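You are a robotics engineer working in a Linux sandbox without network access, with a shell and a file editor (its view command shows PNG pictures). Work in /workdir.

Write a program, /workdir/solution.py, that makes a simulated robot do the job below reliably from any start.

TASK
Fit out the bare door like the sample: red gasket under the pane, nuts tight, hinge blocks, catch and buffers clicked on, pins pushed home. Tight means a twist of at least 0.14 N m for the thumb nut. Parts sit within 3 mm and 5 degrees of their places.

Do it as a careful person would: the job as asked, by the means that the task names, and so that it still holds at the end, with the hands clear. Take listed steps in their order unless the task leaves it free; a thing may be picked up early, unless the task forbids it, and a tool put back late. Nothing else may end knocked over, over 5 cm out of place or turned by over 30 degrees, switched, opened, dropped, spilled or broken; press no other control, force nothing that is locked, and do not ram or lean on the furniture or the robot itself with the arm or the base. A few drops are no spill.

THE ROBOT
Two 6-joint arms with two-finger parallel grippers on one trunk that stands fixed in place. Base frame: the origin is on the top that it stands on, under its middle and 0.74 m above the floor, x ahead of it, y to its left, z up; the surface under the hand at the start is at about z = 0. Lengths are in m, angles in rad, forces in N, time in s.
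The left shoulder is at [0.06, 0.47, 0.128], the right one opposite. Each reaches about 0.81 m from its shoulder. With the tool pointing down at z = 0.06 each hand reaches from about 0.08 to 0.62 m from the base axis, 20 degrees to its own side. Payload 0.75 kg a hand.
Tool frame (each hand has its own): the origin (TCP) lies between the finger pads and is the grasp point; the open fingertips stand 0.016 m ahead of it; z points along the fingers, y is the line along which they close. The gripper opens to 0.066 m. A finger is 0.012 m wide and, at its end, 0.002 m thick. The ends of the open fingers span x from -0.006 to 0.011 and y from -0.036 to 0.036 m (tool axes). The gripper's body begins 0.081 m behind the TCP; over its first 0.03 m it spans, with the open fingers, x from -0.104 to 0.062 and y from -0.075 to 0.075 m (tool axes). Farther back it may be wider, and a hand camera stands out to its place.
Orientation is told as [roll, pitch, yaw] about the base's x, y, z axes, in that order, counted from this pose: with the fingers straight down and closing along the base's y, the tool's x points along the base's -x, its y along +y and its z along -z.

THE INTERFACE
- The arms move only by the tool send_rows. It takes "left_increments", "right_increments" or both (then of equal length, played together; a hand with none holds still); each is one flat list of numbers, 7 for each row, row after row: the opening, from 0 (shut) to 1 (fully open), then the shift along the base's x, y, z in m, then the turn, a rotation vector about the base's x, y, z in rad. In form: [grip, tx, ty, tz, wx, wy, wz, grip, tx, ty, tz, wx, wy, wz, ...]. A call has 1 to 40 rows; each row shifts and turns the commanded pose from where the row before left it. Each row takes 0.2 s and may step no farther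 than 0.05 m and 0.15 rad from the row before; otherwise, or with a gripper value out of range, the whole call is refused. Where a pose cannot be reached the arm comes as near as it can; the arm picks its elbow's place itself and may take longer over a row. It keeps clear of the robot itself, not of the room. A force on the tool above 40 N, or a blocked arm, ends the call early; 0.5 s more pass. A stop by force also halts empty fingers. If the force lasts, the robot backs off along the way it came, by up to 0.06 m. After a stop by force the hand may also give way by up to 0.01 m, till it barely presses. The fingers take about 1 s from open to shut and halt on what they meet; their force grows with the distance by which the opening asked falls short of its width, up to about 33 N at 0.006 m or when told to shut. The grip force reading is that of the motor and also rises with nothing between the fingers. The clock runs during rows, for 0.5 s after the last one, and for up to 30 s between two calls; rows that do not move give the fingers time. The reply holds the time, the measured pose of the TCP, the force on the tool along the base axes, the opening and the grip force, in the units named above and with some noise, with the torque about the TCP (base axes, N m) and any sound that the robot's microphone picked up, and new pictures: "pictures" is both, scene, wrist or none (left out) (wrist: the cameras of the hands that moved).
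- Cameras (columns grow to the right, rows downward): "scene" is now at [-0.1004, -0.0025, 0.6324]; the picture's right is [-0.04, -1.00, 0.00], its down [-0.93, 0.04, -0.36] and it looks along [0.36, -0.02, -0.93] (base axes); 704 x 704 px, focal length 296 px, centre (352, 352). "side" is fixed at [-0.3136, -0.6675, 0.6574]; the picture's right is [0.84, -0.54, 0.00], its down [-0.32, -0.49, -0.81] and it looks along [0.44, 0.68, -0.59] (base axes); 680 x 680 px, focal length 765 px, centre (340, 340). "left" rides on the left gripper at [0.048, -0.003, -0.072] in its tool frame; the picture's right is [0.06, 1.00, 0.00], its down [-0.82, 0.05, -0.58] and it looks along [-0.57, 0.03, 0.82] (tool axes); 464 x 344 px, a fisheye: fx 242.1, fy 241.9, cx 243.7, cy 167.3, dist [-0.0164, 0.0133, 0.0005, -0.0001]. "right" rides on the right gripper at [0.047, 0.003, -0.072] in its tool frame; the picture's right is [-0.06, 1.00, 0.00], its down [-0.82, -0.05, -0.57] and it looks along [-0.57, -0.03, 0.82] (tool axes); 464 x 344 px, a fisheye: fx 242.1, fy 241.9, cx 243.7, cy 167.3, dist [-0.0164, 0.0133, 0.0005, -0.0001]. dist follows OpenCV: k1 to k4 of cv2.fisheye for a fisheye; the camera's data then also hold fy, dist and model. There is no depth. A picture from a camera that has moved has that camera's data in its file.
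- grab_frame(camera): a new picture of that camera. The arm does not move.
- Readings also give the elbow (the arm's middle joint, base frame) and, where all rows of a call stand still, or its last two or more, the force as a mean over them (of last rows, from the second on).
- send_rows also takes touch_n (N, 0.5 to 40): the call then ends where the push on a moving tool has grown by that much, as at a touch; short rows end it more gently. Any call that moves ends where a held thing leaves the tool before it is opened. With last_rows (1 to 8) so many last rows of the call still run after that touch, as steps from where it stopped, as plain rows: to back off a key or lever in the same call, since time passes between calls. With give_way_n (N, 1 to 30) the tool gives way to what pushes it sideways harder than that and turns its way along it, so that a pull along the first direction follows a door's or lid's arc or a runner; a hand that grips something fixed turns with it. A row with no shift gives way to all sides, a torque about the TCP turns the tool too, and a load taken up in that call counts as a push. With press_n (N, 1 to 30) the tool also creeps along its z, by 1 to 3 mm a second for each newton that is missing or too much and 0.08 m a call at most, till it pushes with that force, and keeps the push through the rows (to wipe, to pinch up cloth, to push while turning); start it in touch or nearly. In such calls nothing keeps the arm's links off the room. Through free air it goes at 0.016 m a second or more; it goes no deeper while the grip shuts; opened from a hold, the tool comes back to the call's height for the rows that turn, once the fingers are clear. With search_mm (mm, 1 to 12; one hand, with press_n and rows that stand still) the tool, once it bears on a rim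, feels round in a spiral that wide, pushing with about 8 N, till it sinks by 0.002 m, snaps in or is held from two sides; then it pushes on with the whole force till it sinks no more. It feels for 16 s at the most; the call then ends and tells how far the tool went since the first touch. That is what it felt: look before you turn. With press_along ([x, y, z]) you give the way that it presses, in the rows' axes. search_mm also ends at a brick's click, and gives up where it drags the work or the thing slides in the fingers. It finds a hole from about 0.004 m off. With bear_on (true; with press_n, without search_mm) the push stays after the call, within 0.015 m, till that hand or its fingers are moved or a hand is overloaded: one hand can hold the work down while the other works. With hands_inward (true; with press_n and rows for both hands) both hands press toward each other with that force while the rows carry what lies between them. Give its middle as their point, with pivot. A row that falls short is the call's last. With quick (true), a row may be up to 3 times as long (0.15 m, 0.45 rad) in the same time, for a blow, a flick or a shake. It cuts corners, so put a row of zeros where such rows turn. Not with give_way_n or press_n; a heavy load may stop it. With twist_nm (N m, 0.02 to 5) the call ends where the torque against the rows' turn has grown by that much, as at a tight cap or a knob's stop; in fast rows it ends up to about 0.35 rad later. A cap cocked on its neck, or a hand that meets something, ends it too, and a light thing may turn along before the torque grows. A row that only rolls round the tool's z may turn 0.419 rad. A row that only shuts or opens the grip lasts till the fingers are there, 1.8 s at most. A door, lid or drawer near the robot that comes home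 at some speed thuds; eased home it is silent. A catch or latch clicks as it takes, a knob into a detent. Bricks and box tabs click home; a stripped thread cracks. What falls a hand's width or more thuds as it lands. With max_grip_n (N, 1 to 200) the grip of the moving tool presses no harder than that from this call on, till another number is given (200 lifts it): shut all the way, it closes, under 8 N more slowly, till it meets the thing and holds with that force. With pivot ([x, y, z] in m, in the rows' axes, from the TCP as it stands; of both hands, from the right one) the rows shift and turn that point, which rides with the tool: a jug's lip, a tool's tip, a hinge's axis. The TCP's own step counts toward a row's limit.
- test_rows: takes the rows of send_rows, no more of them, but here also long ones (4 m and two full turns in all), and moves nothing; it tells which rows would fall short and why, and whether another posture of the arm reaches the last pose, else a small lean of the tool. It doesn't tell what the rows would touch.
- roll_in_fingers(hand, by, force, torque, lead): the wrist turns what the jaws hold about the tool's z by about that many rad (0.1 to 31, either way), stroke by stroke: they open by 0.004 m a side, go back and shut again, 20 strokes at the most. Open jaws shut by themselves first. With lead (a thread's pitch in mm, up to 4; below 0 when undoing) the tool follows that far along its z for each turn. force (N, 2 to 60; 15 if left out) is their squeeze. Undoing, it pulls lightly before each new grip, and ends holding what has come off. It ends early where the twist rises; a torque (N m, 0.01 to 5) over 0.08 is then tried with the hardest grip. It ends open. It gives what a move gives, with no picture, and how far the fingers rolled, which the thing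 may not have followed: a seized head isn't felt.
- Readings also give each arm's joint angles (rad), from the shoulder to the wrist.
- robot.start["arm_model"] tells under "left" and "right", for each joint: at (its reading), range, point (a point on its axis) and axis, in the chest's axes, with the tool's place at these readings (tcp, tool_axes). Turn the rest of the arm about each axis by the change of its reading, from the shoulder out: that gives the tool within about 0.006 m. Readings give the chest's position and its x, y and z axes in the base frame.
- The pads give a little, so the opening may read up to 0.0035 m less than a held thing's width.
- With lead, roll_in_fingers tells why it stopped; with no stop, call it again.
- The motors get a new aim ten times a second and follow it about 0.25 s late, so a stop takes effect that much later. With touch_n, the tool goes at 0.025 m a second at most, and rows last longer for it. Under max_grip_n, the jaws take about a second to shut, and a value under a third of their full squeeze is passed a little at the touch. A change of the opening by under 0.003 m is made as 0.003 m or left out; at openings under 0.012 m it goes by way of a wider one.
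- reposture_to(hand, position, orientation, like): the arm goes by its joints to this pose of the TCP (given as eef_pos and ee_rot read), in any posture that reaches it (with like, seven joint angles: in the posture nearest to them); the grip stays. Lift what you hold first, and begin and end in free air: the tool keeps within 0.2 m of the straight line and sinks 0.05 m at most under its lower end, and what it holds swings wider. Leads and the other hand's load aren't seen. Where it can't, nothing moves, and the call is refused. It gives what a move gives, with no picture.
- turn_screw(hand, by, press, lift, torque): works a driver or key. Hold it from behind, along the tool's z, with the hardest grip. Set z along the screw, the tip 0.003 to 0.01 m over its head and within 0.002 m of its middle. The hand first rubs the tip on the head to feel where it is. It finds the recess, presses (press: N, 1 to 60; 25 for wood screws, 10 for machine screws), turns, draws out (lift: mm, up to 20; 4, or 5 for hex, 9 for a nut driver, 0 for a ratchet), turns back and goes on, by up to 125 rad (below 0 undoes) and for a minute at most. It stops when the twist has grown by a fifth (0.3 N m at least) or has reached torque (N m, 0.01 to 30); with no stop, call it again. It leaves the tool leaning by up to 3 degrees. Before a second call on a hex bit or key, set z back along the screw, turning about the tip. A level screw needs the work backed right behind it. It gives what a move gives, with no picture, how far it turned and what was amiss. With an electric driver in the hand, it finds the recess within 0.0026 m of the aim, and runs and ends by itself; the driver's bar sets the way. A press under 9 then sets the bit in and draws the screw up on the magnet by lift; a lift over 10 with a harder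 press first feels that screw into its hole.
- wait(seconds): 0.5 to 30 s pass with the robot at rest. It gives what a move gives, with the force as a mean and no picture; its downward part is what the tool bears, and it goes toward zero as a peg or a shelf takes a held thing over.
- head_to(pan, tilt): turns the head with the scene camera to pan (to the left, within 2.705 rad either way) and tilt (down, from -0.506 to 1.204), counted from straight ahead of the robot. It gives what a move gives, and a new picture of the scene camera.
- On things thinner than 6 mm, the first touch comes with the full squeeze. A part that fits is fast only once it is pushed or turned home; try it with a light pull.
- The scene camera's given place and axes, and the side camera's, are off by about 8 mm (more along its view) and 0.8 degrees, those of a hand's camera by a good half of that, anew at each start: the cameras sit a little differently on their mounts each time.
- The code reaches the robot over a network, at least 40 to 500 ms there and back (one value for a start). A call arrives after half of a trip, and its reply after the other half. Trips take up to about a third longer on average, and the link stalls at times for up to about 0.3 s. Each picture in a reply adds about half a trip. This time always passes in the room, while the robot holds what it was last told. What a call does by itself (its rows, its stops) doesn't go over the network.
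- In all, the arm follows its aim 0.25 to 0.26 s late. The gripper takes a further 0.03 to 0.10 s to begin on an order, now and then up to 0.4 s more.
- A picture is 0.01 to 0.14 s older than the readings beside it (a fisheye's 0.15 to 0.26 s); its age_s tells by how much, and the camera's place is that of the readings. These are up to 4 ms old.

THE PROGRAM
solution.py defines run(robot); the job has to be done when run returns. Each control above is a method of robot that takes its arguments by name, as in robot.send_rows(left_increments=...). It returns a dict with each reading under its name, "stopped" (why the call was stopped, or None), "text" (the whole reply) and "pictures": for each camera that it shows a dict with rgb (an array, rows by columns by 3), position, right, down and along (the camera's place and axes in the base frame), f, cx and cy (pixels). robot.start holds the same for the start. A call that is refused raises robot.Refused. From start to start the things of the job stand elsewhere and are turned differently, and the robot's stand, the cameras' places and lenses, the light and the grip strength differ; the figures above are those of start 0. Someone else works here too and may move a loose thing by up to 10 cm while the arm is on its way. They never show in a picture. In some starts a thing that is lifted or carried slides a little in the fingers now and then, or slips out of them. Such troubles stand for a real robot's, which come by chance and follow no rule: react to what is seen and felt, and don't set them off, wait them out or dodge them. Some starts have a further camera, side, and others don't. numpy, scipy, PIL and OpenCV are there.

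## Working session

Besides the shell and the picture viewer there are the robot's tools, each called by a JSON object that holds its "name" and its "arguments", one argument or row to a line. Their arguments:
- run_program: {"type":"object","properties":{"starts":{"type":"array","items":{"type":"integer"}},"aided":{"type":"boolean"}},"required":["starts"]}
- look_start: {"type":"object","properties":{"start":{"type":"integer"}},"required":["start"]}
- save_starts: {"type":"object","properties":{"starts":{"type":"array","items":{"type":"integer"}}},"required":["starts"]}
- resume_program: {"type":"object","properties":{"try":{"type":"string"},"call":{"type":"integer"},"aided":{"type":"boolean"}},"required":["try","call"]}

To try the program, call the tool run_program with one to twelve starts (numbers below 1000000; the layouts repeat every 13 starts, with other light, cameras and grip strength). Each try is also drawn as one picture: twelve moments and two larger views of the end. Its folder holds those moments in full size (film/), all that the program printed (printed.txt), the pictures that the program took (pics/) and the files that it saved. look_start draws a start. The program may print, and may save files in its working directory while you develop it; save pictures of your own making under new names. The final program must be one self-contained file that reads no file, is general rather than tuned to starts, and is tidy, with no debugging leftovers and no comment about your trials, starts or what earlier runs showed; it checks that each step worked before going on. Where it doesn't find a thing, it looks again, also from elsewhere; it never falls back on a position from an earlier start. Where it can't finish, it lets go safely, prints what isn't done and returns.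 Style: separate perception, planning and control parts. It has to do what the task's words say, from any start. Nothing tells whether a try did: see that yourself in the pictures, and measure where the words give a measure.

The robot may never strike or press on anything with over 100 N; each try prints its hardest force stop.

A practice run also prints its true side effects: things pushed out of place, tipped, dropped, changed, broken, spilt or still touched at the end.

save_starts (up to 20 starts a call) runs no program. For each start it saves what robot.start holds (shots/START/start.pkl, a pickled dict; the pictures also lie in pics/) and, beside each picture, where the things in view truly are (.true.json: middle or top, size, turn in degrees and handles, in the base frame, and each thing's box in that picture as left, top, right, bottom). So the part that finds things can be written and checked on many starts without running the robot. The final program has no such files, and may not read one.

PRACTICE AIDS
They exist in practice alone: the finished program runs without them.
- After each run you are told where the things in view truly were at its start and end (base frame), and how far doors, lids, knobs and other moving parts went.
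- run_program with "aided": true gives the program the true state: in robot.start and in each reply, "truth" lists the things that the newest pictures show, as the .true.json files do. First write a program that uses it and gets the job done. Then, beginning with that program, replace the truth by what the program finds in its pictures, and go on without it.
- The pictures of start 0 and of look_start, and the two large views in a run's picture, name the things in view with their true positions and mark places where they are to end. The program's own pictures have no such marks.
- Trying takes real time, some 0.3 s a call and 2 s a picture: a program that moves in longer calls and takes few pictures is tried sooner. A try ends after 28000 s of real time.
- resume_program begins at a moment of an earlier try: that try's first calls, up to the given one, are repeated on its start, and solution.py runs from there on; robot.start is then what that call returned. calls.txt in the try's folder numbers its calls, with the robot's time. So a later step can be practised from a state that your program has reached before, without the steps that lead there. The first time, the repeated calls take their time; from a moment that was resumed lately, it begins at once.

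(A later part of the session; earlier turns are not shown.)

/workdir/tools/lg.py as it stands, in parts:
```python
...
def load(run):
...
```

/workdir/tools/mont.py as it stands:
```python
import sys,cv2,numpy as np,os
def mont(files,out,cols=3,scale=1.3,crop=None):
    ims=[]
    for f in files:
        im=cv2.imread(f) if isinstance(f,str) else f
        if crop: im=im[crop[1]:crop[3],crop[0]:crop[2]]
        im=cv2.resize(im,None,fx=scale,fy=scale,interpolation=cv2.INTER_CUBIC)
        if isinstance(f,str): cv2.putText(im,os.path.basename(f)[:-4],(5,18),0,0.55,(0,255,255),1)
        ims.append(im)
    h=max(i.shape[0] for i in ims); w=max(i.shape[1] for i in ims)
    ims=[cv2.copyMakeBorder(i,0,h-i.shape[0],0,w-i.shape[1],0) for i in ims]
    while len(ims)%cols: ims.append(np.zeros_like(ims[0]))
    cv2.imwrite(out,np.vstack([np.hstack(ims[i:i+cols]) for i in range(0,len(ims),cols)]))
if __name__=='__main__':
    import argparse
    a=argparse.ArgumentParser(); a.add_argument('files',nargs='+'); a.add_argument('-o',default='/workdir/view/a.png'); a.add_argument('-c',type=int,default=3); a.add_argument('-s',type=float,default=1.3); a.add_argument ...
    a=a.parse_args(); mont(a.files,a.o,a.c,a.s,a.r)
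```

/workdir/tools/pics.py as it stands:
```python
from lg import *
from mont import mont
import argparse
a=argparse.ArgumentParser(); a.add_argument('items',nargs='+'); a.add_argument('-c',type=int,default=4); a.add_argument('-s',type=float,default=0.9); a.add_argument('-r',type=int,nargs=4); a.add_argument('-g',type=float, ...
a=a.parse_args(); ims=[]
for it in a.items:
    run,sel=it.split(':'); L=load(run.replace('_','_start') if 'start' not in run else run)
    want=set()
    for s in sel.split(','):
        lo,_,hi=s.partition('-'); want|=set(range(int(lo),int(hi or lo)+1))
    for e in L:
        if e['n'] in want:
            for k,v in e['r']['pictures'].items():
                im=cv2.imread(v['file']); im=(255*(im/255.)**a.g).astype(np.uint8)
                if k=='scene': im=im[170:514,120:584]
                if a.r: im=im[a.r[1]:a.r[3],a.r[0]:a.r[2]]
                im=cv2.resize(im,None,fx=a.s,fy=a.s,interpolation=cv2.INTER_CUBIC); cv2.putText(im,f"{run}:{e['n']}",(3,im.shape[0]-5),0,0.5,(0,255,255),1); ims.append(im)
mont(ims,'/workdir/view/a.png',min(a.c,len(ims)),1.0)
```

View /workdir/view/a.png

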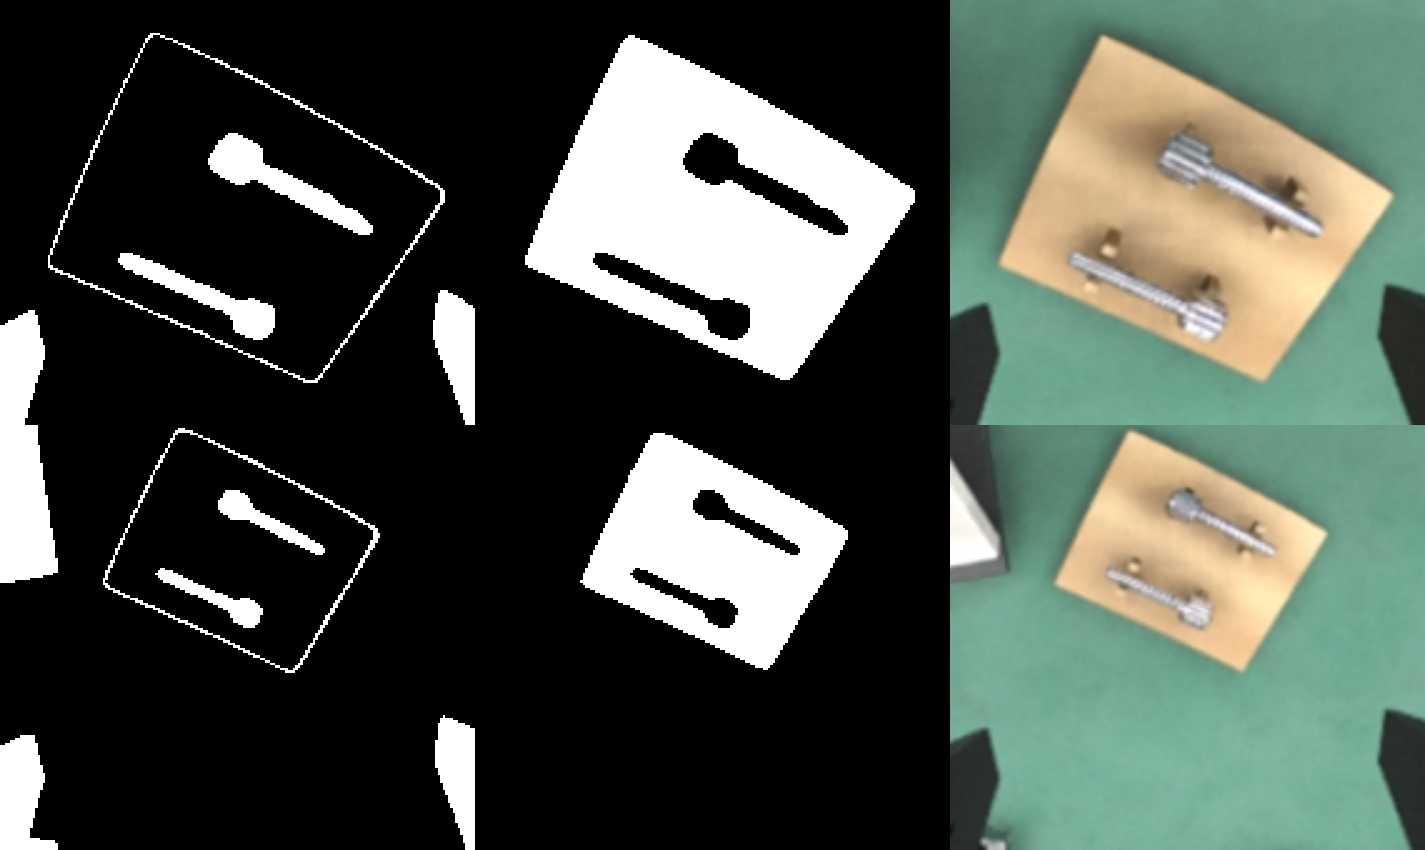

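```bash
cd /workdir; grep -n "TAKE right hinge pin" runs/010_start5/notes.txt | head -1; awk '/TAKE right hinge pin/{f=1} f' runs/010_start5/notes.txt | cut -c1-200 | grep -v "dip " 
```

```text
101:[123 221s] TAKE right hinge pin [ 257.0 -254.1   14.0]
[123 221s] TAKE right hinge pin [ 257.0 -254.1   14.0]
[125 226s]   locate hinge pin wood sur 0 share 0.97 16/18 6/6 2/2 17/17 1/1 10/11 1/3 52/52 1/1 11/11 3/3 53/53 [ 0.1  0.2 -0.0  0.0  0.0 51.6]
[126 226s]   grasp turn 0 lean 0.0 crowd 0.02 1
[127 230s]   locate hinge pin wood sur 5 share 0.89 13/19 0/3 0/1 0/3 14/19 4/4 6/6 4/4 49/49 1/2 12/12 2/2 49/49 [ 0.0  0.7 -0.0  0.0  0.0  0.6]
[130 234s]   gripped w 4.6 miss [ 0.1 -0.7  0.4 -3.3 -1.1 -0.8] F [ 1.1  1.3  1.5]
[131 236s]   held | ['sur', '1', 'share', '1.00'] [-0.7  0.1 -0.5  0.0 -8.3 -1.0] | ['sur', '0', 'share', '1.00'] [ -0.5   0.1  -0.5   0.0 -28.8  -2.4] w 4.6
[131 236s] PLACE right hinge pin at (-14, 0) mm on the door
[133 241s]   door ok sur 1 share 1.00 14/14 56/56 52/52 [-0.2 -0.3 -0.1 -0.4  1.8 -0.7]
[133 241s]   held | ['sur', '1', 'share', '0.93'] [-0.0  0.1  0.0 -0.3 -0.7 -2.6] | ['sur', '1', 'share', '0.91'] [  1.0   0.0   0.5   0.1 -64.6  -5.3] w 4.6
[134 243s]   door ok sur 1 share 0.99 15/16 50/50 45/45 [ 0.2  0.1 -0.3  0.0  1.1 -0.3]
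[134 243s]   held | ['sur', '0', 'share', '1.00'] [ 0.0  0.0 -0.0 -0.1 -0.8  0.3] | ['sur', '1', 'share', '1.00'] [  1.4  -0.1   1.2   0.4 -76.3  -3.5] w 4.6
[135 244s]   lower [ 0.7 -0.2 17.8] F [ 0.6  1.3  1.2]
[136 246s]   lower [-0.6 -0.3 11.7] F [ 0.4  0.8  0.8]
[137 247s]   lower [ 0.3  0.8  5.6] F [ 1.6  0.4  0.7]
[138 248s]   lower [ 1.0 -0.4 -2.3] F [-0.8 -2.1  1.3]
[140 251s]   door ok sur 0 share 0.99 28/29 55/55 53/53 [-0.0 -0.4  0.1 -0.3 -1.2  0.5]
[141 256s] TAKE left hinge pin [161.9 -12.8  12.0]
[143 262s]   locate hinge pin green sur 1 share 1.00 18/18 3/3 2/2 3/3 18/18 3/3 8/8 3/3 50/50 15/15 1/1 50/50 [ 0.1 -0.0  0.0 -0.0  0.0  2.5]
[144 262s]   grasp turn 0 lean 0.0 crowd 0.04 1
[145 264s]   locate hinge pin green sur 2 share 0.94 19/19 3/3 3/3 8/19 3/3 7/7 4/4 49/49 1/1 14/14 1/1 49/49 [-0.1  0.1  0.0  0.0 -0.0 -2.7]
[149 269s]   gripped w 4.8 miss [-0.6  1.2 -2.1  6.9 -0.9 -1.1] F [ 0.4  0.7  7.5]
[150 271s]   held | ['sur', '1', 'share', '0.90'] [ 0.5  0.0 -0.0 -0.0 -8.7 -7.9] | ['sur', '2', 'share', '0.91'] [   2.5   -0.0   -1.9    0.0 -163.3   -4.7] w 4.8
[151 271s] PLACE left hinge pin at (-80, 52) mm on the door
[153 278s]   door ok sur 0 share 0.90 6/17 59/61 52/52 [-0.3  0.4 -0.1 -0.1  0.7 -0.1]
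[153 278s]   held | ['NONE']  | ['NONE']  w 4.8
[154 280s]   door ok sur 0 share 0.88 6/18 59/60 23/22 [-0.1 -0.1 -0.0 -0.6 -0.7  0.3]
[154 280s]   held | ['NONE']  | ['NONE']  w 4.8
[156 287s]   door ok sur 2 share 0.71 20/20 3/23 39/40 75/111 [-1.4 -0.4  1.4  0.1  1.0  1.7]
[159 293s]   helper miss [ 0.0 -1.2 -2.4 -5.5  9.9  2.2] F [-1.3 -2.6  9.6]
[160 295s]   helper miss [ -2.9  -9.4  -2.3 -53.7  23.0   2.1] F [ -5.9 -16.3  26.3]
[161 296s]   door ok sur 3 share 0.85 6/19 55/56 21/21 [-0.1  0.2 -0.1 -0.2  0.2 -0.3]
[161 296s]   held | ['NONE']  | ['NONE']  w 4.8
[164 300s]   pin before [ 0.0  0.0] [ 0.4  0.7 -0.0  4.8 -3.3 -3.3] F [-0.7  2.0  1.2]
[165 302s]   pin touch [-0.8 -2.1  0.8 -8.7  0.8 -3.3] F [-0.8 -1.6 -1.4]
[166 304s]   pin press 6 [-1.6 -8.8  3.9 -9.6  5.3 -3.4] F [  3.7 -13.6   0.7] helper [ -5.0 -14.7  24.3]
[167 306s]   pin press 12 [ -1.1 -13.5   3.2  -0.1   6.4   3.5] F [  2.8 -16.5  -1.1] helper [ -6.8 -15.0  24.9]
[168 308s]   pin press 18 [  0.5 -25.7   2.7  15.3   2.1   5.3] F [  1.0 -20.8  -2.8] helper [ -6.5 -12.5  25.8]
[169 311s]   pin relaxed [  0.7 -26.1   2.4  -0.4  -3.4   3.3] F [-1.0 -8.6 -1.2]
[170 312s]   door ok sur 11 share 0.33 13/24 18/62 20/45 0/24 [ 2.3 -0.2  0.9 -0.6 -0.7 -4.1]
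[170 312s]   held | ['NONE']  | ['NONE']  w 4.8
[172 316s]   door ok sur 10 share 0.94 15/29 69/69 108/109 39/40 [  4.6   6.2  -0.6   1.1   0.8 -36.6]
[175 320s]   behind [-0.1 -0.3  0.6 -4.3  6.9 -6.2] F [ 0.3  1.4  2.3]
[177 323s]   home press 12 [ 2.9 -2.1  3.2  4.1 11.8 -1.0] F [  3.0 -11.9   2.2] helper [-4.0 -7.8 25.4]
[178 326s]   home press 18 [ 7.7 -6.4  1.4 38.8  5.8 17.5] F [  2.6 -23.2  -2.5] helper [-6.9 -9.1 26.0]
[179 329s]   home press 24 [ 11.9 -10.9   0.1  51.2   1.1  24.2] F [  1.6 -29.5  -5.8] helper [-5.4 -3.8 27.9]
[180 331s]   relaxed [ 11.7 -12.3  -1.8  17.7  -7.1  18.5] F [-4.2 -2.5  1.7]
[185 339s]   door ok sur 26 share 0.95 47/58 21/21 119/119 46/47 [  7.3   9.0   0.1  -1.5   0.4 -60.3]
[185 339s]   SEATED NONE 
[186 345s] TAKE right hinge pin [ 257.0 -254.1   14.0]
[188 351s]   locate hinge pin wood sur 0 share 0.95 12/12 1/3 14/17 5/8 17/17 52/52 1/1 8/8 6/6 53/53 [ -1.0   0.0  -0.0   0.0   0.0 -34.6]
[189 351s]   grasp turn 0 lean 0.0 crowd 0.00 1
[191 362s]   locate hinge pin wood sur 6 share 0.87 15/19 0/3 0/1 0/3 13/19 4/4 6/6 4/4 49/49 0/2 12/12 0/2 48/49 [ 1.1 -0.9 -0.0  0.0  0.0 -2.3]
[194 366s]   gripped w 9.1 miss [-0.7  1.5  0.3  2.1  3.0 -5.8] F [-0.4  0.8  2.3]
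[195 368s]   held | ['sur', '6', 'share', '1.00'] [ -2.1   0.0  -0.4   0.1 -27.8  -0.1] | ['sur', '1', 'share', '1.00'] [  -0.3   -0.0    1.3    0.0 -120.4   -6.5] w 4.7
[196 368s] PLACE right hinge pin at (80, 52) mm on the door
[198 374s]   door ok sur 1 share 0.92 3/12 73/75 57/57 [ 0.6  0.1 -0.4  0.0 -0.2 -1.7]
[198 374s]   held | ['NONE']  | ['NONE']  w 4.8
[199 376s]   door ok sur 0 share 0.89 4/15 68/68 18/18 [ 0.2  0.1 -0.2 -0.3 -0.4 -0.7]
[199 376s]   held | ['NONE']  | ['NONE']  w 4.8
[201 382s]   door ok sur 7 share 0.68 21/33 16/36 74/95 [-1.8  1.8 -3.6 -0.6  9.1  6.9]
[205 388s]   helper miss [-0.0  1.3 -0.6  2.0  6.1  0.7] F [-1.5  8.2 14.5]
[206 390s]   helper miss [-1.4  6.4 -0.6 29.6 15.8  4.1] F [-4.2 12.6 26.7]
[207 392s]   door ok sur 2 share 0.82 2/15 64/68 14/15 [-0.0  0.1 -0.1 -0.2  0.1  0.7]
[207 392s]   held | ['NONE']  | ['NONE']  w 4.8
[210 395s]   pin before [ 0.0  0.0] [ -0.0  -1.1   0.3 -10.3   2.5   0.8] F [ 1.4  4.4 -1.6]
[211 397s]   pin touch [ 0.3  0.1  0.2 -0.4  0.8  4.6] F [-0.6  3.7 -3.3]
[212 399s]   pin press 6 [  1.2  12.0   2.5  15.5   0.7   4.6] F [  2.9  10.4   0.1] helper [-4.5 11.1 27.5]
[213 401s]   pin press 12 [ 2.2 19.7  2.0 -0.4  5.2  4.1] F [ 5.1 17.4 -3.9] helper [-4.3  9.7 26.1]
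[214 404s]   pin press 18 [ 4.7 23.4  2.0 -8.6  4.0  5.2] F [ 5.3 22.5 -7.1] helper [-3.0  5.6 26.2]
[215 406s]   pin relaxed [ 4.7 23.7  1.4 12.8 -4.8  4.6] F [ 0.8  4.8 -1.9]
[216 407s]   door REJECTED sur 73 share 0.90 58/58 3/16 70/73 14/15 [ 0.0  0.0  0.0  0.0  0.0  0.0]
[216 407s]   held | ['NONE']  | ['NONE']  w 4.8
[218 410s]   door ok sur 4 share 0.91 69/69 8/21 103/112 52/52 [-4.2  2.1  0.1 -0.1  0.9 18.7]
[221 414s]   behind [-1.3  1.1  0.1  2.5  2.0  2.7] F [-0.5  0.6  2.1]
[223 417s]   home press 12 [  0.6   2.7   4.0 -15.1   8.3   6.6] F [ 4.0 18.9 -5.1] helper [-3.4  5.8 26.2]
[224 420s]   home press 18 [  1.8   3.7   2.7 -30.1   9.8   4.9] F [ 5.2 24.7 -7.6] helper [-2.9  0.9 25.1]
[225 423s]   home press 24 [  3.4   6.8  -1.6 -48.7  15.6   4.4] F [ 5.2 29.0 -5.2] helper [-3.0  0.8 27.4]
[226 425s]   relaxed [  3.4   7.1  -0.7 -12.6   3.0   2.4] F [ 0.6  6.7  0.5]
[231 432s]   door ok sur 6 share 0.95 7/9 35/45 120/120 57/57 [-5.2  2.3 -0.1 -0.6  0.1 20.4]
[231 432s]   SEATED NONE 
```

```bash
cd /workdir; awk '/TAKE right thumb nut/{f=1} f' runs/010_start1/notes.txt | cut -c1-190 | grep -v "  door ok" | head -75
```

```text
[124 235s] TAKE right thumb nut [  30.0 -307.0    0.0]
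[128 242s]   locate thumb nut mat sur 0 share 1.00 8/8 8/8 9/9 8/8 8/8 9/9 8/8 8/8 [-0.0  0.0  0.0  0.0  0.0 -0.0]
[135 242s]   grasp turn 180 lean 0.0 crowd 0.00 1
[136 249s]   locate thumb nut mat sur 0 share 1.00 9/9 8/8 8/8 8/8 9/9 8/8 8/8 8/8 [-0.2  1.6  0.0  0.0  0.0  0.0]
[139 253s]   gripped w 18.3 miss [-0.8  0.6  0.9 -0.7 -1.1 13.1] F [ 0.4  0.8  1.3]
[140 255s]   held | ['sur', '0', 'share', '1.08'] [ 0.2 -0.2 -0.3  0.3  4.9  0.0] | ['sur', '1', 'share', '1.08'] [ 1.4 -0.2 -2.5  0.1  0.4  0.0] w 18.3
[141 255s] PLACE right thumb nut at (36, 31) mm on the door
[143 262s]   held | ['sur', '1', 'share', '0.47'] [-0.2  0.1 -0.1 -1.3 -0.9  0.0] | ['sur', '1', 'share', '0.42'] [  1.3   0.1  -2.4  -0.7 -18.8   0.0] w 18.3
[144 264s]   held | ['sur', '1', 'share', '0.83'] [-0.1  0.1 -0.1 -1.3 -0.6 -0.0] | ['sur', '1', 'share', '0.82'] [  1.1   0.1  -2.2  -1.0 -11.0   0.0] w 18.3
[146 264s]   stroke -2.85 2.85
[148 269s]   axis error [-2.6  0.6 -0.2] sway [   -1.4     0.8    -1.0    -5.0     2.1 -2582.6]
[149 270s]   held | ['sur', '1', 'share', '0.31'] [ 0.1  0.1  0.0 -1.0  0.8 -0.0] | ['sur', '0', 'share', '0.32'] [ 0.2  0.1 -0.4 -1.2 16.9  0.0] w 18.3
[151 273s]     dip 7.0: 0.70 [ 0.9  0.1  0.8] F [ 0.5 -1.9  1.8]
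[152 274s]     dip 7.0: 0.31 [ 0.3  0.5 -1.4] F [ 0.7 -3.3  8.1]
[152 274s]   enter [ 0.0  0.0] at [-0.6 -0.1  7.1] tilt [-1.8  4.9 -4.8] F [ 0.7 -3.3  8.1]
[153 276s]     dip 7.0: -0.00 [ 0.3  0.5  5.2] F [-1.0 -9.1  8.0]
[154 277s]     dip 7.0: -0.00 [ 0.3  0.5  5.2] F [ -2.0 -11.3  14.5]
[154 277s]    rests [-0.6  0.2 13.3] lean [ 0.3 -4.6] roll -2.83 F [ -2.0 -11.3  14.5] Tz -0.010 w 18.3
[155 284s]    turned [-0.2 -0.0 11.6] lean [-3.0 -6.1] roll 2.85 F [-1.5 -7.4 12.1] Tz -0.050 w 18.3
[158 289s]     centre [ 1.9 -2.6 -2.0 -1.2 -5.9  0.0]
[159 291s]     centre [-0.4  1.4 -1.6 17.5  4.6 -2.6]
[161 293s]    regripped [-0.6  0.3  7.4] lean [ -1.2 -10.1] roll -2.84 F [ 0.7 -1.8  4.1] Tz -0.030 w 18.7
[162 301s]    turned [-0.4 -0.0  6.5] lean [ 0.6 -9.0] roll 2.85 F [ 0.5 -1.2  2.1] Tz -0.060 w 18.7
[165 307s]     centre [ 0.0  0.5  2.4 14.6  0.2 -0.1]
[166 309s]     centre [ 0.0 -0.5 -0.9  6.0  3.5 -0.8]
[167 310s]    regripped [-0.3  0.1  8.6] lean [ 0.8 -6.2] roll -2.84 F [ 0.5 -0.1 -1.2] Tz 0.050 w 18.7
[168 318s]    turned [ 0.7 -1.0  8.2] lean [  1.8 -10.4] roll 2.84 F [ 0.8  0.9  0.7] Tz -0.060 w 18.7
[171 324s]     centre [-0.7 -1.0 -3.4  4.1  3.4 -0.0]
[172 325s]     centre [-0.4 -0.7 -0.9  7.4  1.3 -1.9]
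[174 327s]    regripped [ 1.2 -0.1  5.2] lean [ -4.1 -19.4] roll -2.84 F [-0.7 -4.9  0.1] Tz 0.010 w 18.6
[175 336s]    turned [ 2.3  0.2  4.8] lean [ -6.3 -24.8] roll 2.84 F [-1.8 -6.4  1.0] Tz -0.080 w 18.4
[178 342s]     centre [-0.1  1.5  3.7 21.3 -8.6 -0.1]
[179 344s]     centre [-0.6  0.2  0.5 11.7 -4.8 -0.7]
[181 346s]    regripped [ 0.4  1.0  7.6] lean [ -6.3 -13.8] roll -2.85 F [ 0.1  0.1 -0.7] Tz 0.040 w 18.3
[182 355s]    turned [ 1.2 -2.8  7.6] lean [-10.7  -9.1] roll 2.84 F [-0.6  0.5 -0.8] Tz -0.100 w 18.3
[185 361s]     centre [-0.3 -1.8 -3.6  4.3 -7.9  0.0]
[186 362s]     centre [-1.1 -0.7  0.3 13.0 -5.1 -4.8]
[188 364s]    regripped [ 0.5 -0.0  7.5] lean [-15.3 -17.5] roll -2.84 F [ 1.2  0.8 -1.3] Tz -0.060 w 18.6
[189 371s]    turned [ 0.7 -0.1  7.4] lean [-14.8 -18.5] roll 2.85 F [ 1.0  1.2 -0.3] Tz -0.060 w 18.4
[192 377s]     centre [ -0.2   0.1  -0.1  16.5 -15.6   0.0]
[192 377s]     centre [ -0.2   0.1  -0.1  16.5 -15.6   0.0]
[193 378s]    regripped [ 0.7  0.4  7.8] lean [-14.7 -20.5] roll -2.84 F [-0.6 -3.5 -0.5] Tz 0.070 w 18.6
[194 386s]   > send_rows STOP:stopped in row 21 (right hand): the torque grew by the amount asked; the commanded pose is now the measured one stopped in row 21 (right hand): the torque grew 
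[194 386s]    turned [ 1.1 -0.3  7.6] lean [-15.9 -16.9] roll 1.15 F [-0.1  0.5  1.9] Tz 0.190 w 18.4
[195 388s]    tighten [ 1.1 -0.3  7.6] lean [-16.8 -16.8] roll 1.14 F [-0.2 -1.0  0.4] Tz -0.110 w 18.4
[196 389s]    tighten [ 1.1 -0.3  7.6] lean [-16.8 -16.0] roll 1.17 F [-0.5 -0.8 -0.2] Tz -0.210 w 18.4
[197 390s]    tighten [ 1.1 -0.3  7.6] lean [-18.3 -16.9] roll 1.18 F [ 0.6 -2.7  0.4] Tz -0.170 w 18.4
[198 391s]    tighten [ 1.1 -0.3  7.6] lean [-17.2 -15.9] roll 1.20 F [-0.7 -2.0 -0.9] Tz -0.200 w 18.4
[199 393s]    tighten [ 1.1 -0.3  7.6] lean [-17.8 -18.1] roll 1.22 F [-0.2 -1.7  0.0] Tz -0.240 w 18.4
[200 394s]    tighten [ 1.1 -0.3  7.6] lean [-16.5 -16.9] roll 1.24 F [-0.5 -2.6 -0.6] Tz -0.180 w 18.4
[201 395s]    tighten [ 1.2 -0.4  7.6] lean [-17.3 -18.3] roll 1.27 F [-0.5 -2.1 -0.2] Tz -0.180 w 18.4
[202 397s]    tighten [ 1.2 -0.4  7.6] lean [-17.8 -17.1] roll 1.28 F [-0.1 -2.8 -0.7] Tz -0.250 w 18.4
[203 398s]    tighten [ 1.2 -0.4  7.6] lean [-16.5 -18.3] roll 1.30 F [-0.5 -1.8 -0.1] Tz -0.240 w 18.4
[204 399s]    tighten [ 1.2 -0.4  7.6] lean [-17.2 -18.3] roll 1.32 F [-0.9 -1.7 -0.4] Tz -0.260 w 18.4
[205 400s]    tighten [ 1.1 -0.3  7.6] lean [-15.7 -17.4] roll 1.34 F [ 0.3 -3.2  0.7] Tz -0.270 w 18.4
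[206 402s]    tighten [ 1.1 -0.3  7.6] lean [-16.5 -18.7] roll 1.36 F [-0.6 -2.5 -0.3] Tz -0.230 w 18.4
[210 407s]   SEATED sur 0 share 1.00 8/8 7/7 8/8 8/8 8/8 9/9 8/8 10/10 [ 0.5 -0.2  0.2  5.1  9.3  0.0]
[210 407s] TAKE right thumb nut [  41.5 -205.5    0.0]
[212 412s]   locate thumb nut mat sur 0 share 1.00 9/9 8/8 8/8 9/9 6/6 10/10 8/8 8/8 [-0.3 -0.0  0.0  0.0  0.0 -0.0]
[213 412s]   grasp turn 0 lean 0.0 crowd 0.00 1
[214 414s]   locate thumb nut mat sur 0 share 1.00 9/9 8/8 8/8 8/8 9/9 8/8 8/8 8/8 [ 0.5 -0.3  0.0  0.0  0.0  0.0]
[217 418s]   gripped w 18.4 miss [-0.7  0.3  0.4  3.7 -0.7  1.0] F [-1.6 -0.4  3.2]
[218 420s]   held | ['sur', '0', 'share', '1.03'] [ 0.3 -0.2  0.0 -0.1  0.9 -0.0] | ['sur', '0', 'share', '1.00'] [ 0.7 -0.2 -0.7 -0.2 -7.4 -0.0] w 18.4
[219 420s] PLACE right thumb nut at (36, -31) mm on the door
[221 426s]   held | ['sur', '0', 'share', '0.75'] [-0.1  0.1 -0.1 -0.8 -0.6 -0.0] | ['sur', '2', 'share', '1.03'] [  -0.7    0.1    3.2   -0.5 -171.4   -0.0] w 18.4
[221 426s]   SLID
[222 428s]   held | ['sur', '0', 'share', '0.97'] [-0.0  0.0  0.0 -0.4 -0.6  0.0] | ['sur', '0', 'share', '1.00'] [  0.9   0.0   0.7  -0.5 -92.0   0.0] w 18.4
[224 428s]   stroke -2.85 2.85
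[226 432s]   axis error [ 4.3 -4.7 -0.4] sway [   -0.7    -2.0    17.4     7.8   -16.7 -2605.1]
[227 434s]   held | ['sur', '0', 'share', '0.51'] [ 0.0 -0.0  0.0  0.8 -0.0 -0.0] | ['sur', '0', 'share', '0.49'] [  1.0  -0.0  -0.4   0.4 -63.6  -0.0] w 18.4
[230 438s]     dip 7.0: 0.64 [ 1.0  1.6  2.2] F [-1.1 -3.5  1.8]
[231 439s]     dip 7.0: 0.18 [ 1.1  1.5  1.0] F [-0.9 -2.3  6.8]
[231 439s]   enter [ 0.0  0.0] at [-1.9  0.1  9.5] tilt [ 5.0  2.7 -6.1] F [-0.9 -2.3  6.8]
[233 442s]     dip 7.0: 0.43 [ 0.7  1.0  2.2] F [ 0.6 -3.4  1.0]
[234 443s]     dip 7.0: 0.15 [ 0.9  1.1  1.1] F [-0.8 -1.7  8.1]
```

```bash
cd /workdir; ./py tools/pics.py 010_5:154,156,161,170,172,176,181,185,216,218,227,231 -s 1.0 -c 4 -g 1.0
```

```text
(no output)
```

View /workdir/view/a.png

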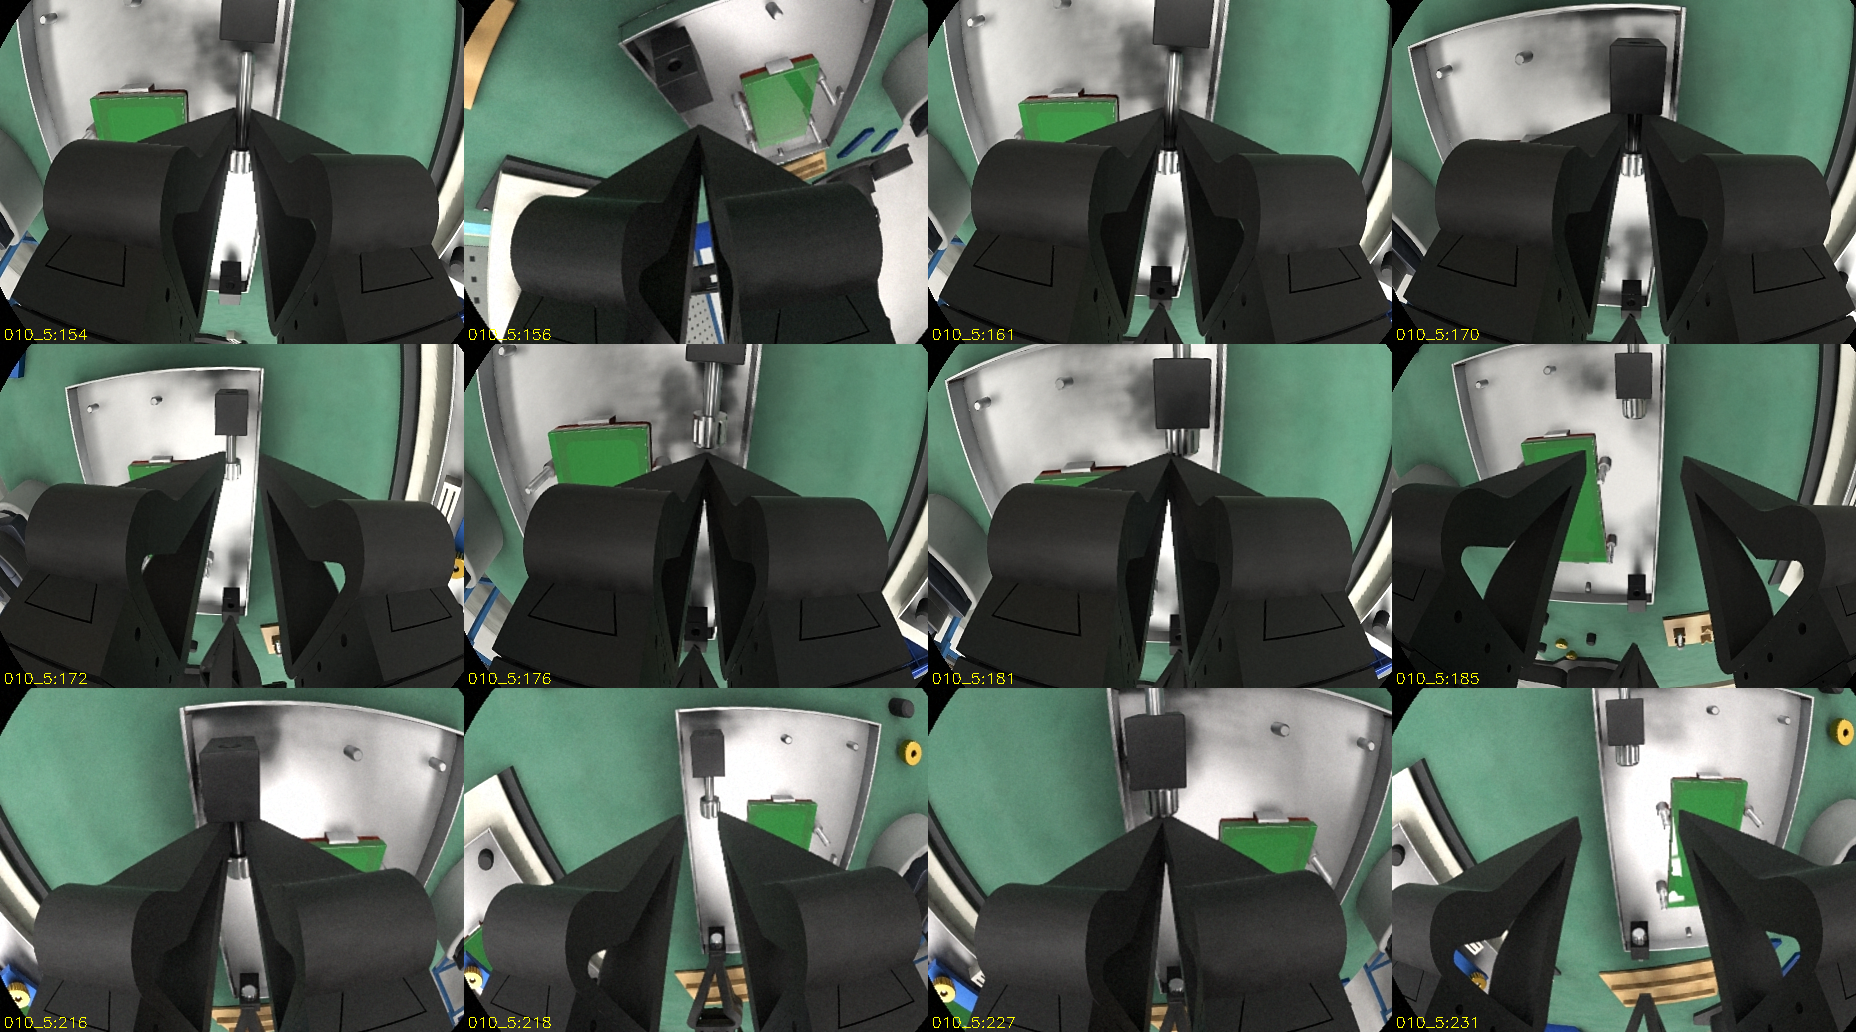

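```bash
cd /workdir; grep -n -i -B6 -A14 "left the tool" runs/010_start2/notes.txt | cut -c1-230 | head -120; grep -l -i "left the tool" runs/*/notes.txt; grep -c -i "left the tool" runs/0{08,09,10}*/notes.txt
```

```text
80-[101 176s]   locate glazing bar mat sur 1 share 1.00 147/147 9/10 148/148 28/28 [ 0.1 -0.2  0.0  0.0  0.0 -4.3]
81-[102 176s]   grasp turn 180 lean 0.0 crowd 0.00 1
82-[103 178s]   locate glazing bar mat sur 6 share 0.88 145/145 132/147 6/28 [-0.3 -0.8  0.0  0.0  0.0 -1.3]
83-[107 183s]   gripped w 19.0 miss [-0.2  1.2 -2.9 20.1  1.0 -3.2] F [-0.1 -1.5  0.2]
84-[108 185s]   held | ['sur', '3', 'share', '0.67'] [-1.0 -0.5  0.2  0.2 22.6 -3.1] | ['sur', '1', 'share', '0.66'] [-2.8 -0.5 -1.4  0.2 17.8 -3.0] w 19.0
85-[109 185s] PLACE left glazing bar at (0, -31) mm on the door
86:[111 188s]   > send_rows STOP:stopped in row 8 (left hand): the held thing left the tool; the commanded pose is now the measured one stopped in row 8 (left hand): the held thing left the tool; the commanded pose is now the meas
87:[111 188s] TROUBLE the left hand was stopped: stopped in row 8 (left hand): the held thing left the tool; the commanded pose is now the measured one
88-[113 191s]   held | ['NONE']  | ['sur', '46', 'share', '0.41'] [  6.3   0.1   4.1  -3.8 947.0  -6.3] w 0.0
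89-[115 195s] TAKE left glazing bar [ 123.7  151.7    0.0]
90-[117 202s]   locate glazing bar mat sur 2 share 1.00 128/128 132/133 28/28 [-0.1  4.3  0.0  0.0  0.0 13.7]
91-[118 202s]   grasp turn 180 lean 0.0 crowd 0.00 1
92-[119 205s]   locate glazing bar mat sur 11 share 0.87 124/137 139/139 0/28 [ 0.2  0.0  0.0  0.0  0.0  7.5]
93-[123 210s]   gripped w 19.0 miss [ 0.6 -1.5 -0.9 -3.5 -0.6 -1.5] F [ 0.6 -2.8  0.1]
94-[124 212s]   held | ['sur', '15', 'share', '0.85'] [ 0.0 -0.4  0.1  0.1 78.0 -2.7] | ['sur', '3', 'share', '0.95'] [ -2.9  -0.4   4.2  -2.7 109.3  -2.9] w 19.0
95-[125 212s] PLACE left glazing bar at (0, -31) mm on the door
96-[127 216s]   door ok sur 1 share 1.00 36/36 57/57 36/36 [ 0.1 -0.2 -0.4  1.1 -0.7  0.5]
97-[127 216s]   held | ['sur', '3', 'share', '0.68'] [-0.0 -0.1 -0.0  0.4  8.4 -0.7] | ['sur', '2', 'share', '0.77'] [-2.2 -0.1  4.6 -0.8 46.3 -1.9] w 19.0
98-[128 218s]   door ok sur 0 share 0.98 35/35 50/52 33/33 [ 0.2 -0.1 -0.1  0.6 -0.3 -0.1]
99-[128 218s]   held | ['sur', '9', 'share', '0.72'] [-0.0 -0.1 -0.1  0.3 15.0 -1.3] | ['sur', '2', 'share', '0.84'] [-1.2 -0.1  5.1 -3.1 51.5 -2.1] w 19.0
100-[131 222s]     dip 6.5: 0.95 [-0.4 -1.0  1.1] F [-0.1  3.9  0.1]
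101-[132 223s]     dip 6.5: 0.78 [ 0.1 -0.4 -4.0] F [-0.2  5.1  1.9]
runs/009_start2/notes.txt
runs/010_start2/notes.txt
runs/010_start3/notes.txt
runs/010_start5/notes.txt
runs/008_start0/notes.txt:0
runs/008_start1/notes.txt:0
runs/008_start2/notes.txt:0
runs/009_start0/notes.txt:0
runs/009_start1/notes.txt:0
runs/009_start2/notes.txt:1
runs/009_start3/notes.txt:0
runs/009_start4/notes.txt:0
runs/009_start5/notes.txt:0
runs/010_start0/notes.txt:0
runs/010_start1/notes.txt:0
runs/010_start2/notes.txt:2
runs/010_start3/notes.txt:3
runs/010_start4/notes.txt:0
runs/010_start5/notes.txt:1
```

```bash
cd /workdir; for r in 009_start2 010_start2 010_start3 010_start5; do echo == $r; grep -n -i -B3 -A3 "STOP.*left the tool" runs/$r/notes.txt | cut -c1-170; done; ./py tools/pics.py 010_2:108-126 -s 0.8 -c 5 -g 0.9
```

```text
== 009_start2
124-[161 269s]    regrip [-9.6 -1.7  3.9] q6 -1.26 F [ 2.1  5.5  3.4] Tz -0.040 w 20.1
125-[162 270s]    turn [-11.1   0.6   5.6] q6 -0.31 F [-3.9 -8.6  0.8] Tz 0.080 w 18.4
126-[163 272s]    turn [-9.9  3.6  6.1] q6 0.66 F [-3.2 -2.9  3.9] Tz 0.070 w 19.6
127:[164 273s]   > send_rows STOP:stopped in row 3 (right hand): the held thing left the tool; the commanded pose is now the measured one stopped in row 3 (right hand): t
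128-[164 273s]    turn [-6.4  6.9 10.6] q6 1.63 F [ 0.7  1.7  2.8] Tz -0.020 w 0.0
129-[167 276s]    tighten [-6.3  7.0 10.8] q6 1.63 F [ 0.5  1.7  1.3] Tz 0.070 w 0.0
130-[169 278s]    tighten [-6.2  7.0 10.8] q6 1.66 F [ 2.0  3.5  1.3] Tz 0.070 w 0.0
== 010_start2
83-[107 183s]   gripped w 19.0 miss [-0.2  1.2 -2.9 20.1  1.0 -3.2] F [-0.1 -1.5  0.2]
84-[108 185s]   held | ['sur', '3', 'share', '0.67'] [-1.0 -0.5  0.2  0.2 22.6 -3.1] | ['sur', '1', 'share', '0.66'] [-2.8 -0.5 -1.4  0.2 17.8 -3.0] w 19.0
85-[109 185s] PLACE left glazing bar at (0, -31) mm on the door
86:[111 188s]   > send_rows STOP:stopped in row 8 (left hand): the held thing left the tool; the commanded pose is now the measured one stopped in row 8 (left hand): the 
87:[111 188s] TROUBLE the left hand was stopped: stopped in row 8 (left hand): the held thing left the tool; the commanded pose is now the measured one
88-[113 191s]   held | ['NONE']  | ['sur', '46', 'share', '0.41'] [  6.3   0.1   4.1  -3.8 947.0  -6.3] w 0.0
89-[115 195s] TAKE left glazing bar [ 123.7  151.7    0.0]
90-[117 202s]   locate glazing bar mat sur 2 share 1.00 128/128 132/133 28/28 [-0.1  4.3  0.0  0.0  0.0 13.7]
== 010_start3
91-[111 187s]   locate gasket steel sur 0 share 0.99 64/64 1/0 66/66 27/30 [ 0.4  0.4 -0.0  0.0  0.0 -0.0]
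92-[112 187s]   grasp turn 180 lean 0.0 crowd 0.00 1
93-[113 190s]   locate gasket steel sur 0 share 0.93 59/64 61/65 28/30 [ 0.3  0.2  0.0  0.0  0.0  0.1]
94:[117 195s]   > send_rows STOP:stopped in row 1 (left hand): the held thing left the tool; the commanded pose is now the measured one stopped in row 1 (left hand): the 
95-[117 195s]   gripped w 34.3 miss [ 0.1 -0.2  0.3  0.8 -1.2  5.2] F [-0.7  0.4  0.8]
96:[118 197s]   > send_rows STOP:stopped in row 3 (left hand): the held thing left the tool; the commanded pose is now the measured one stopped in row 3 (left hand): the 
97:[118 197s] TROUBLE the left hand was stopped: stopped in row 3 (left hand): the held thing left the tool; the commanded pose is now the measured one
98-[120 200s]   held | ['sur', '15', 'share', '0.21'] [-0.0  0.4 -0.1 -0.3  2.7 16.4] | ['sur', '32', 'share', '0.52'] [  0.4  -1.0 -11.1   0.9  78.8   3.8] w 33.1
99-[121 200s] PLACE left gasket at (0, 0) mm on the door
100-[123 201s]   door ok sur 1 share 0.99 3/4 52/52 48/48 [ 0.1  0.2  0.2  0.3  1.4 -1.5]
== 010_start5
27-[44 95s]   locate gasket wood sur 0 share 1.00 61/61 63/63 30/30 [-0.0  2.1 -0.0  0.0  0.0 -4.8]
28-[45 95s]   grasp turn 180 lean 0.0 crowd 0.04 1
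29-[46 97s]   locate gasket wood sur 0 share 1.00 61/61 63/63 30/30 [-0.0 -0.0 -0.0  0.0  0.0  1.2]
30:[50 103s]   > send_rows STOP:stopped in row 1 (left hand): the held thing left the tool; the commanded pose is now the measured one stopped in row 1 (left hand): the h
31-[50 103s]   gripped w 34.8 miss [ 0.4  0.4 -2.4  6.3 -1.3  1.8] F [ 0.9 -2.6  0.5]
32-[51 104s]   held | ['sur', '0', 'share', '0.99'] [ 0.1 -0.1  0.1  1.2  3.0 -2.6] | ['sur', '0', 'share', '1.00'] [ 0.6 -0.1  0.4  1.1  4.9 -2.7] w 33.9
33-[52 104s] PLACE left gasket at (0, 0) mm on the door
```

View /workdir/view/a.png

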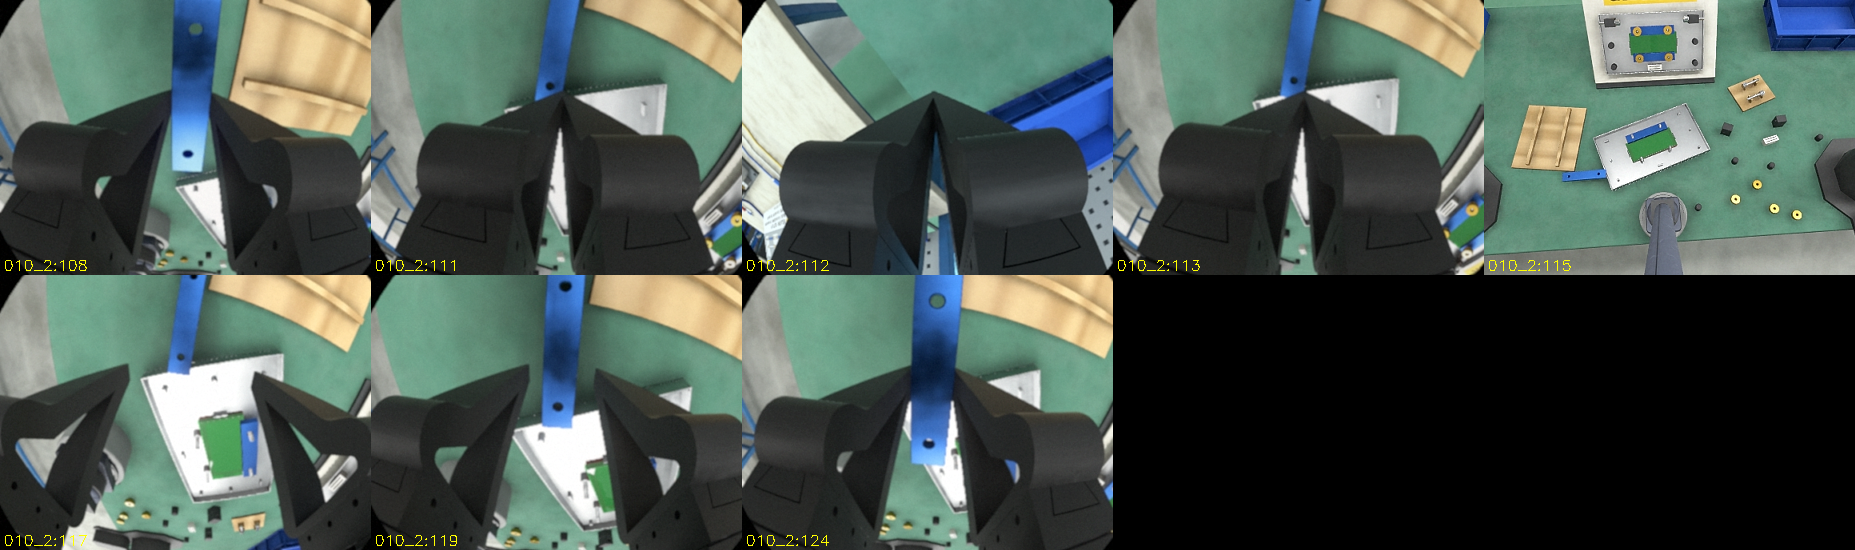

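```bash
cd /workdir; for r in runs/009_start[012] runs/010_start[012]; do echo == $r; awk '/PLACE.*thumb nut/{f=1} /TAKE/{f=0} f' $r/notes.txt | grep -E "PLACE|enter|rests|SLID|SEATED|lower|STOP" | cut -c1-130 | head -24; done
```

```text
== runs/009_start0
== runs/009_start1
[124 226s] PLACE right thumb nut at (36, 31) mm on the door
[141 252s]   > send_rows STOP:stopped in row 2 (right hand): the torque grew by the amount asked; the commanded pose is now the me
[151 264s]   SEATED sur 1 share 0.74 8/9 5/8 8/8 8/8 9/9 8/8 3/8 0/8 [ 1.3  0.5  0.5  6.9  2.7 -0.0]
[160 277s] PLACE right thumb nut at (36, -31) mm on the door
[184 311s]   > send_rows STOP:stopped in row 2 (right hand): the torque grew by the amount asked; the commanded pose is now the me
[204 334s]   SEATED sur 0 share 0.91 9/9 8/8 8/8 8/8 9/9 8/8 8/8 2/8 [ 1.2  0.3  0.0  7.1  2.1 -0.0]
== runs/009_start2
[110 196s] PLACE right thumb nut at (36, 31) mm on the door
[164 273s]   > send_rows STOP:stopped in row 3 (right hand): the held thing left the tool; the commanded pose is now the measured 
[184 295s]   SEATED sur 0 share 0.44 8/9 8/8 10/10 1/7 0/4 0/8 0/10 0/6 [-0.4 -0.2  0.2  4.3  9.0 -0.0]
[193 307s] PLACE right thumb nut at (36, -31) mm on the door
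[259 398s]   SEATED sur 0 share 0.77 8/8 8/8 9/9 8/8 5/8 0/9 5/8 8/8 [-0.1  0.1 -0.1 -0.9  0.0 -0.0]
== runs/010_start0
== runs/010_start1
[141 255s] PLACE right thumb nut at (36, 31) mm on the door
[152 274s]   enter [ 0.0  0.0] at [-0.6 -0.1  7.1] tilt [-1.8  4.9 -4.8] F [ 0.7 -3.3  8.1]
[154 277s]    rests [-0.6  0.2 13.3] lean [ 0.3 -4.6] roll -2.83 F [ -2.0 -11.3  14.5] Tz -0.010 w 18.3
[194 386s]   > send_rows STOP:stopped in row 21 (right hand): the torque grew by the amount asked; the commanded pose is now the m
[210 407s]   SEATED sur 0 share 1.00 8/8 7/7 8/8 8/8 8/8 9/9 8/8 10/10 [ 0.5 -0.2  0.2  5.1  9.3  0.0]
[219 420s] PLACE right thumb nut at (36, -31) mm on the door
[221 426s]   SLID
[231 439s]   enter [ 0.0  0.0] at [-1.9  0.1  9.5] tilt [ 5.0  2.7 -6.1] F [-0.9 -2.3  6.8]
[234 443s]   enter [ 0.0  0.0] at [-1.4  0.2  9.6] tilt [ 10.9 -11.9   1.0] F [-0.8 -1.7  8.1]
[238 448s]   enter [ 1.1  0.0] at [-0.5  0.2  9.2] tilt [ 15.6 -21.4  -0.7] F [-0.8 -3.7 13.1]
[241 452s]   enter [-1.0  0.5] at [-1.0  0.0  9.0] tilt [ 11.1 -15.3  -0.5] F [-1.4 -6.1  9.6]
[244 456s]   enter [ 0.7 -0.8] at [-0.2 -0.2  9.0] tilt [ 10.9 -29.0  -4.0] F [ 0.4 -6.2 11.3]
[250 464s]   enter [-0.3  1.1] at [-1.0 -0.4  8.5] tilt [ 1.4  3.6  1.1] F [-3.0 -2.4 12.5]
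[251 465s]   enter [-0.2 -1.1] at [ 0.6  0.8  8.4] tilt [10.5  0.6 -6.2] F [ 0.2  6.6 -3.0]
[253 468s]    rests [  2.2   0.6  10.4] lean [  92.0  136.6] roll -2.73 F [ -3.3 -10.2  16.6] Tz 0.060 w 18.4
[254 475s]   > send_rows STOP:stopped in row 18 (right hand): the torque grew by the amount asked; the commanded pose is now the m
[270 496s]   SEATED sur 1 share 0.98 7/7 8/8 8/8 7/8 9/9 8/8 8/8 10/10 [-1.0 -0.0  0.7 -5.0 17.0  0.0]
== runs/010_start2
[149 251s] PLACE right thumb nut at (36, 31) mm on the door
[157 263s]   SLID
[159 266s]   enter [ 0.0  0.0] at [-0.2 -0.0  7.9] tilt [ 0.4 -2.9  6.6] F [ 0.5 -0.1  2.3]
[161 269s]    rests [-1.4  1.7 10.0] lean [ 163.2  187.2] roll -2.72 F [-0.4 -5.0 13.5] Tz 0.050 w 18.5
[162 272s]   > send_rows STOP:stopped in row 7 (right hand): the torque grew by the amount asked; the commanded pose is now the me
[178 291s]   SEATED sur 1 share 0.62 1/7 8/8 10/10 7/7 8/8 7/8 0/10 0/8 [-0.9  0.0  0.7 -6.4 12.5  0.0]
[188 305s] PLACE right thumb nut at (36, -31) mm on the door
[190 310s]   SLID
[199 321s]   enter [ 0.0  0.0] at [-0.7 -0.2  6.0] tilt [-0.4 -1.2 -1.0] F [-0.2 -4.2  7.4]
[201 324s]    rests [-0.2 -0.3  9.9] lean [ 130.5  182.4] roll -2.71 F [-1.0 -6.7 16.1] Tz -0.070 w 18.5
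[202 329s]   > send_rows STOP:stopped in row 14 (right hand): the torque grew by the amount asked; the commanded pose is now the m
[218 348s]   SEATED sur 0 share 0.64 8/8 9/9 8/8 8/8 5/9 0/8 4/8 0/8 [ 0.3  0.0  0.1  5.8  0.9  0.0]
```

```bash
cd /workdir; cat > /tmp/n1.py <<'E'
from lg import *
for run in ('009_start1','009_start2','010_start1','010_start2'):
    L=load(run); print(run)
    last=None
    for e in L:
        t=e['r'].get('truth')
        if not t: continue
        ns=[x for x in t if 'nut' in x['name']]
        s=[[round(1e3*c) for c in x.get('middle',x.get('top'))] for x in ns]
        s=[x for x in s if x[2]>15]
        if s and s!=last: print('  ',e['n'],s)
        if s: last=s
E
./py /tmp/n1.py | awk 'NR<90'; ls runs/010_start1
```

```text
009_start1
calls.txt
film
film.png
log.pkl
notes.txt
pics
printed.txt
solution.pyTraceback (most recent call last):
  File "/tmp/n1.py", line 9, in <module>
    s=[[round(1e3*c) for c in x.get('middle',x.get('top'))] for x in ns]
                              ~~~~~^^^^^^^^^^^^^^^^^^^^^^^
TypeError: 'NoneType' object is not iterable
```

```bash
cd /workdir; cat > /tmp/n1.py <<'E'
from lg import *
L=load('010_start1'); print(L[0]['r']['truth'][:3])
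E
./py /tmp/n1.py
```

```text
[{'name': 'bare housing door', 'centre': [0.194, 0.075, 0.016], 'size': [0.25, 0.14, 0.032], 'yaw': -111.0, 'tilt': 0, 'foot_top_z': [0.0, 0.032]}, {'name': 'window gasket', 'centre': [0.233, 0.345, 0.018], 'size': [0.116, 0.052, 0.004], 'yaw': -91.0, 'tilt': 0, 'foot_top_z': [0.016, 0.02]}, {'name': 'laser window pane', 'centre': [0.317, 0.343, 0.019], 'size': [0.116, 0.052, 0.006], 'yaw': -91.0, 'tilt': 0, 'foot_top_z': [0.016, 0.022]}]
```

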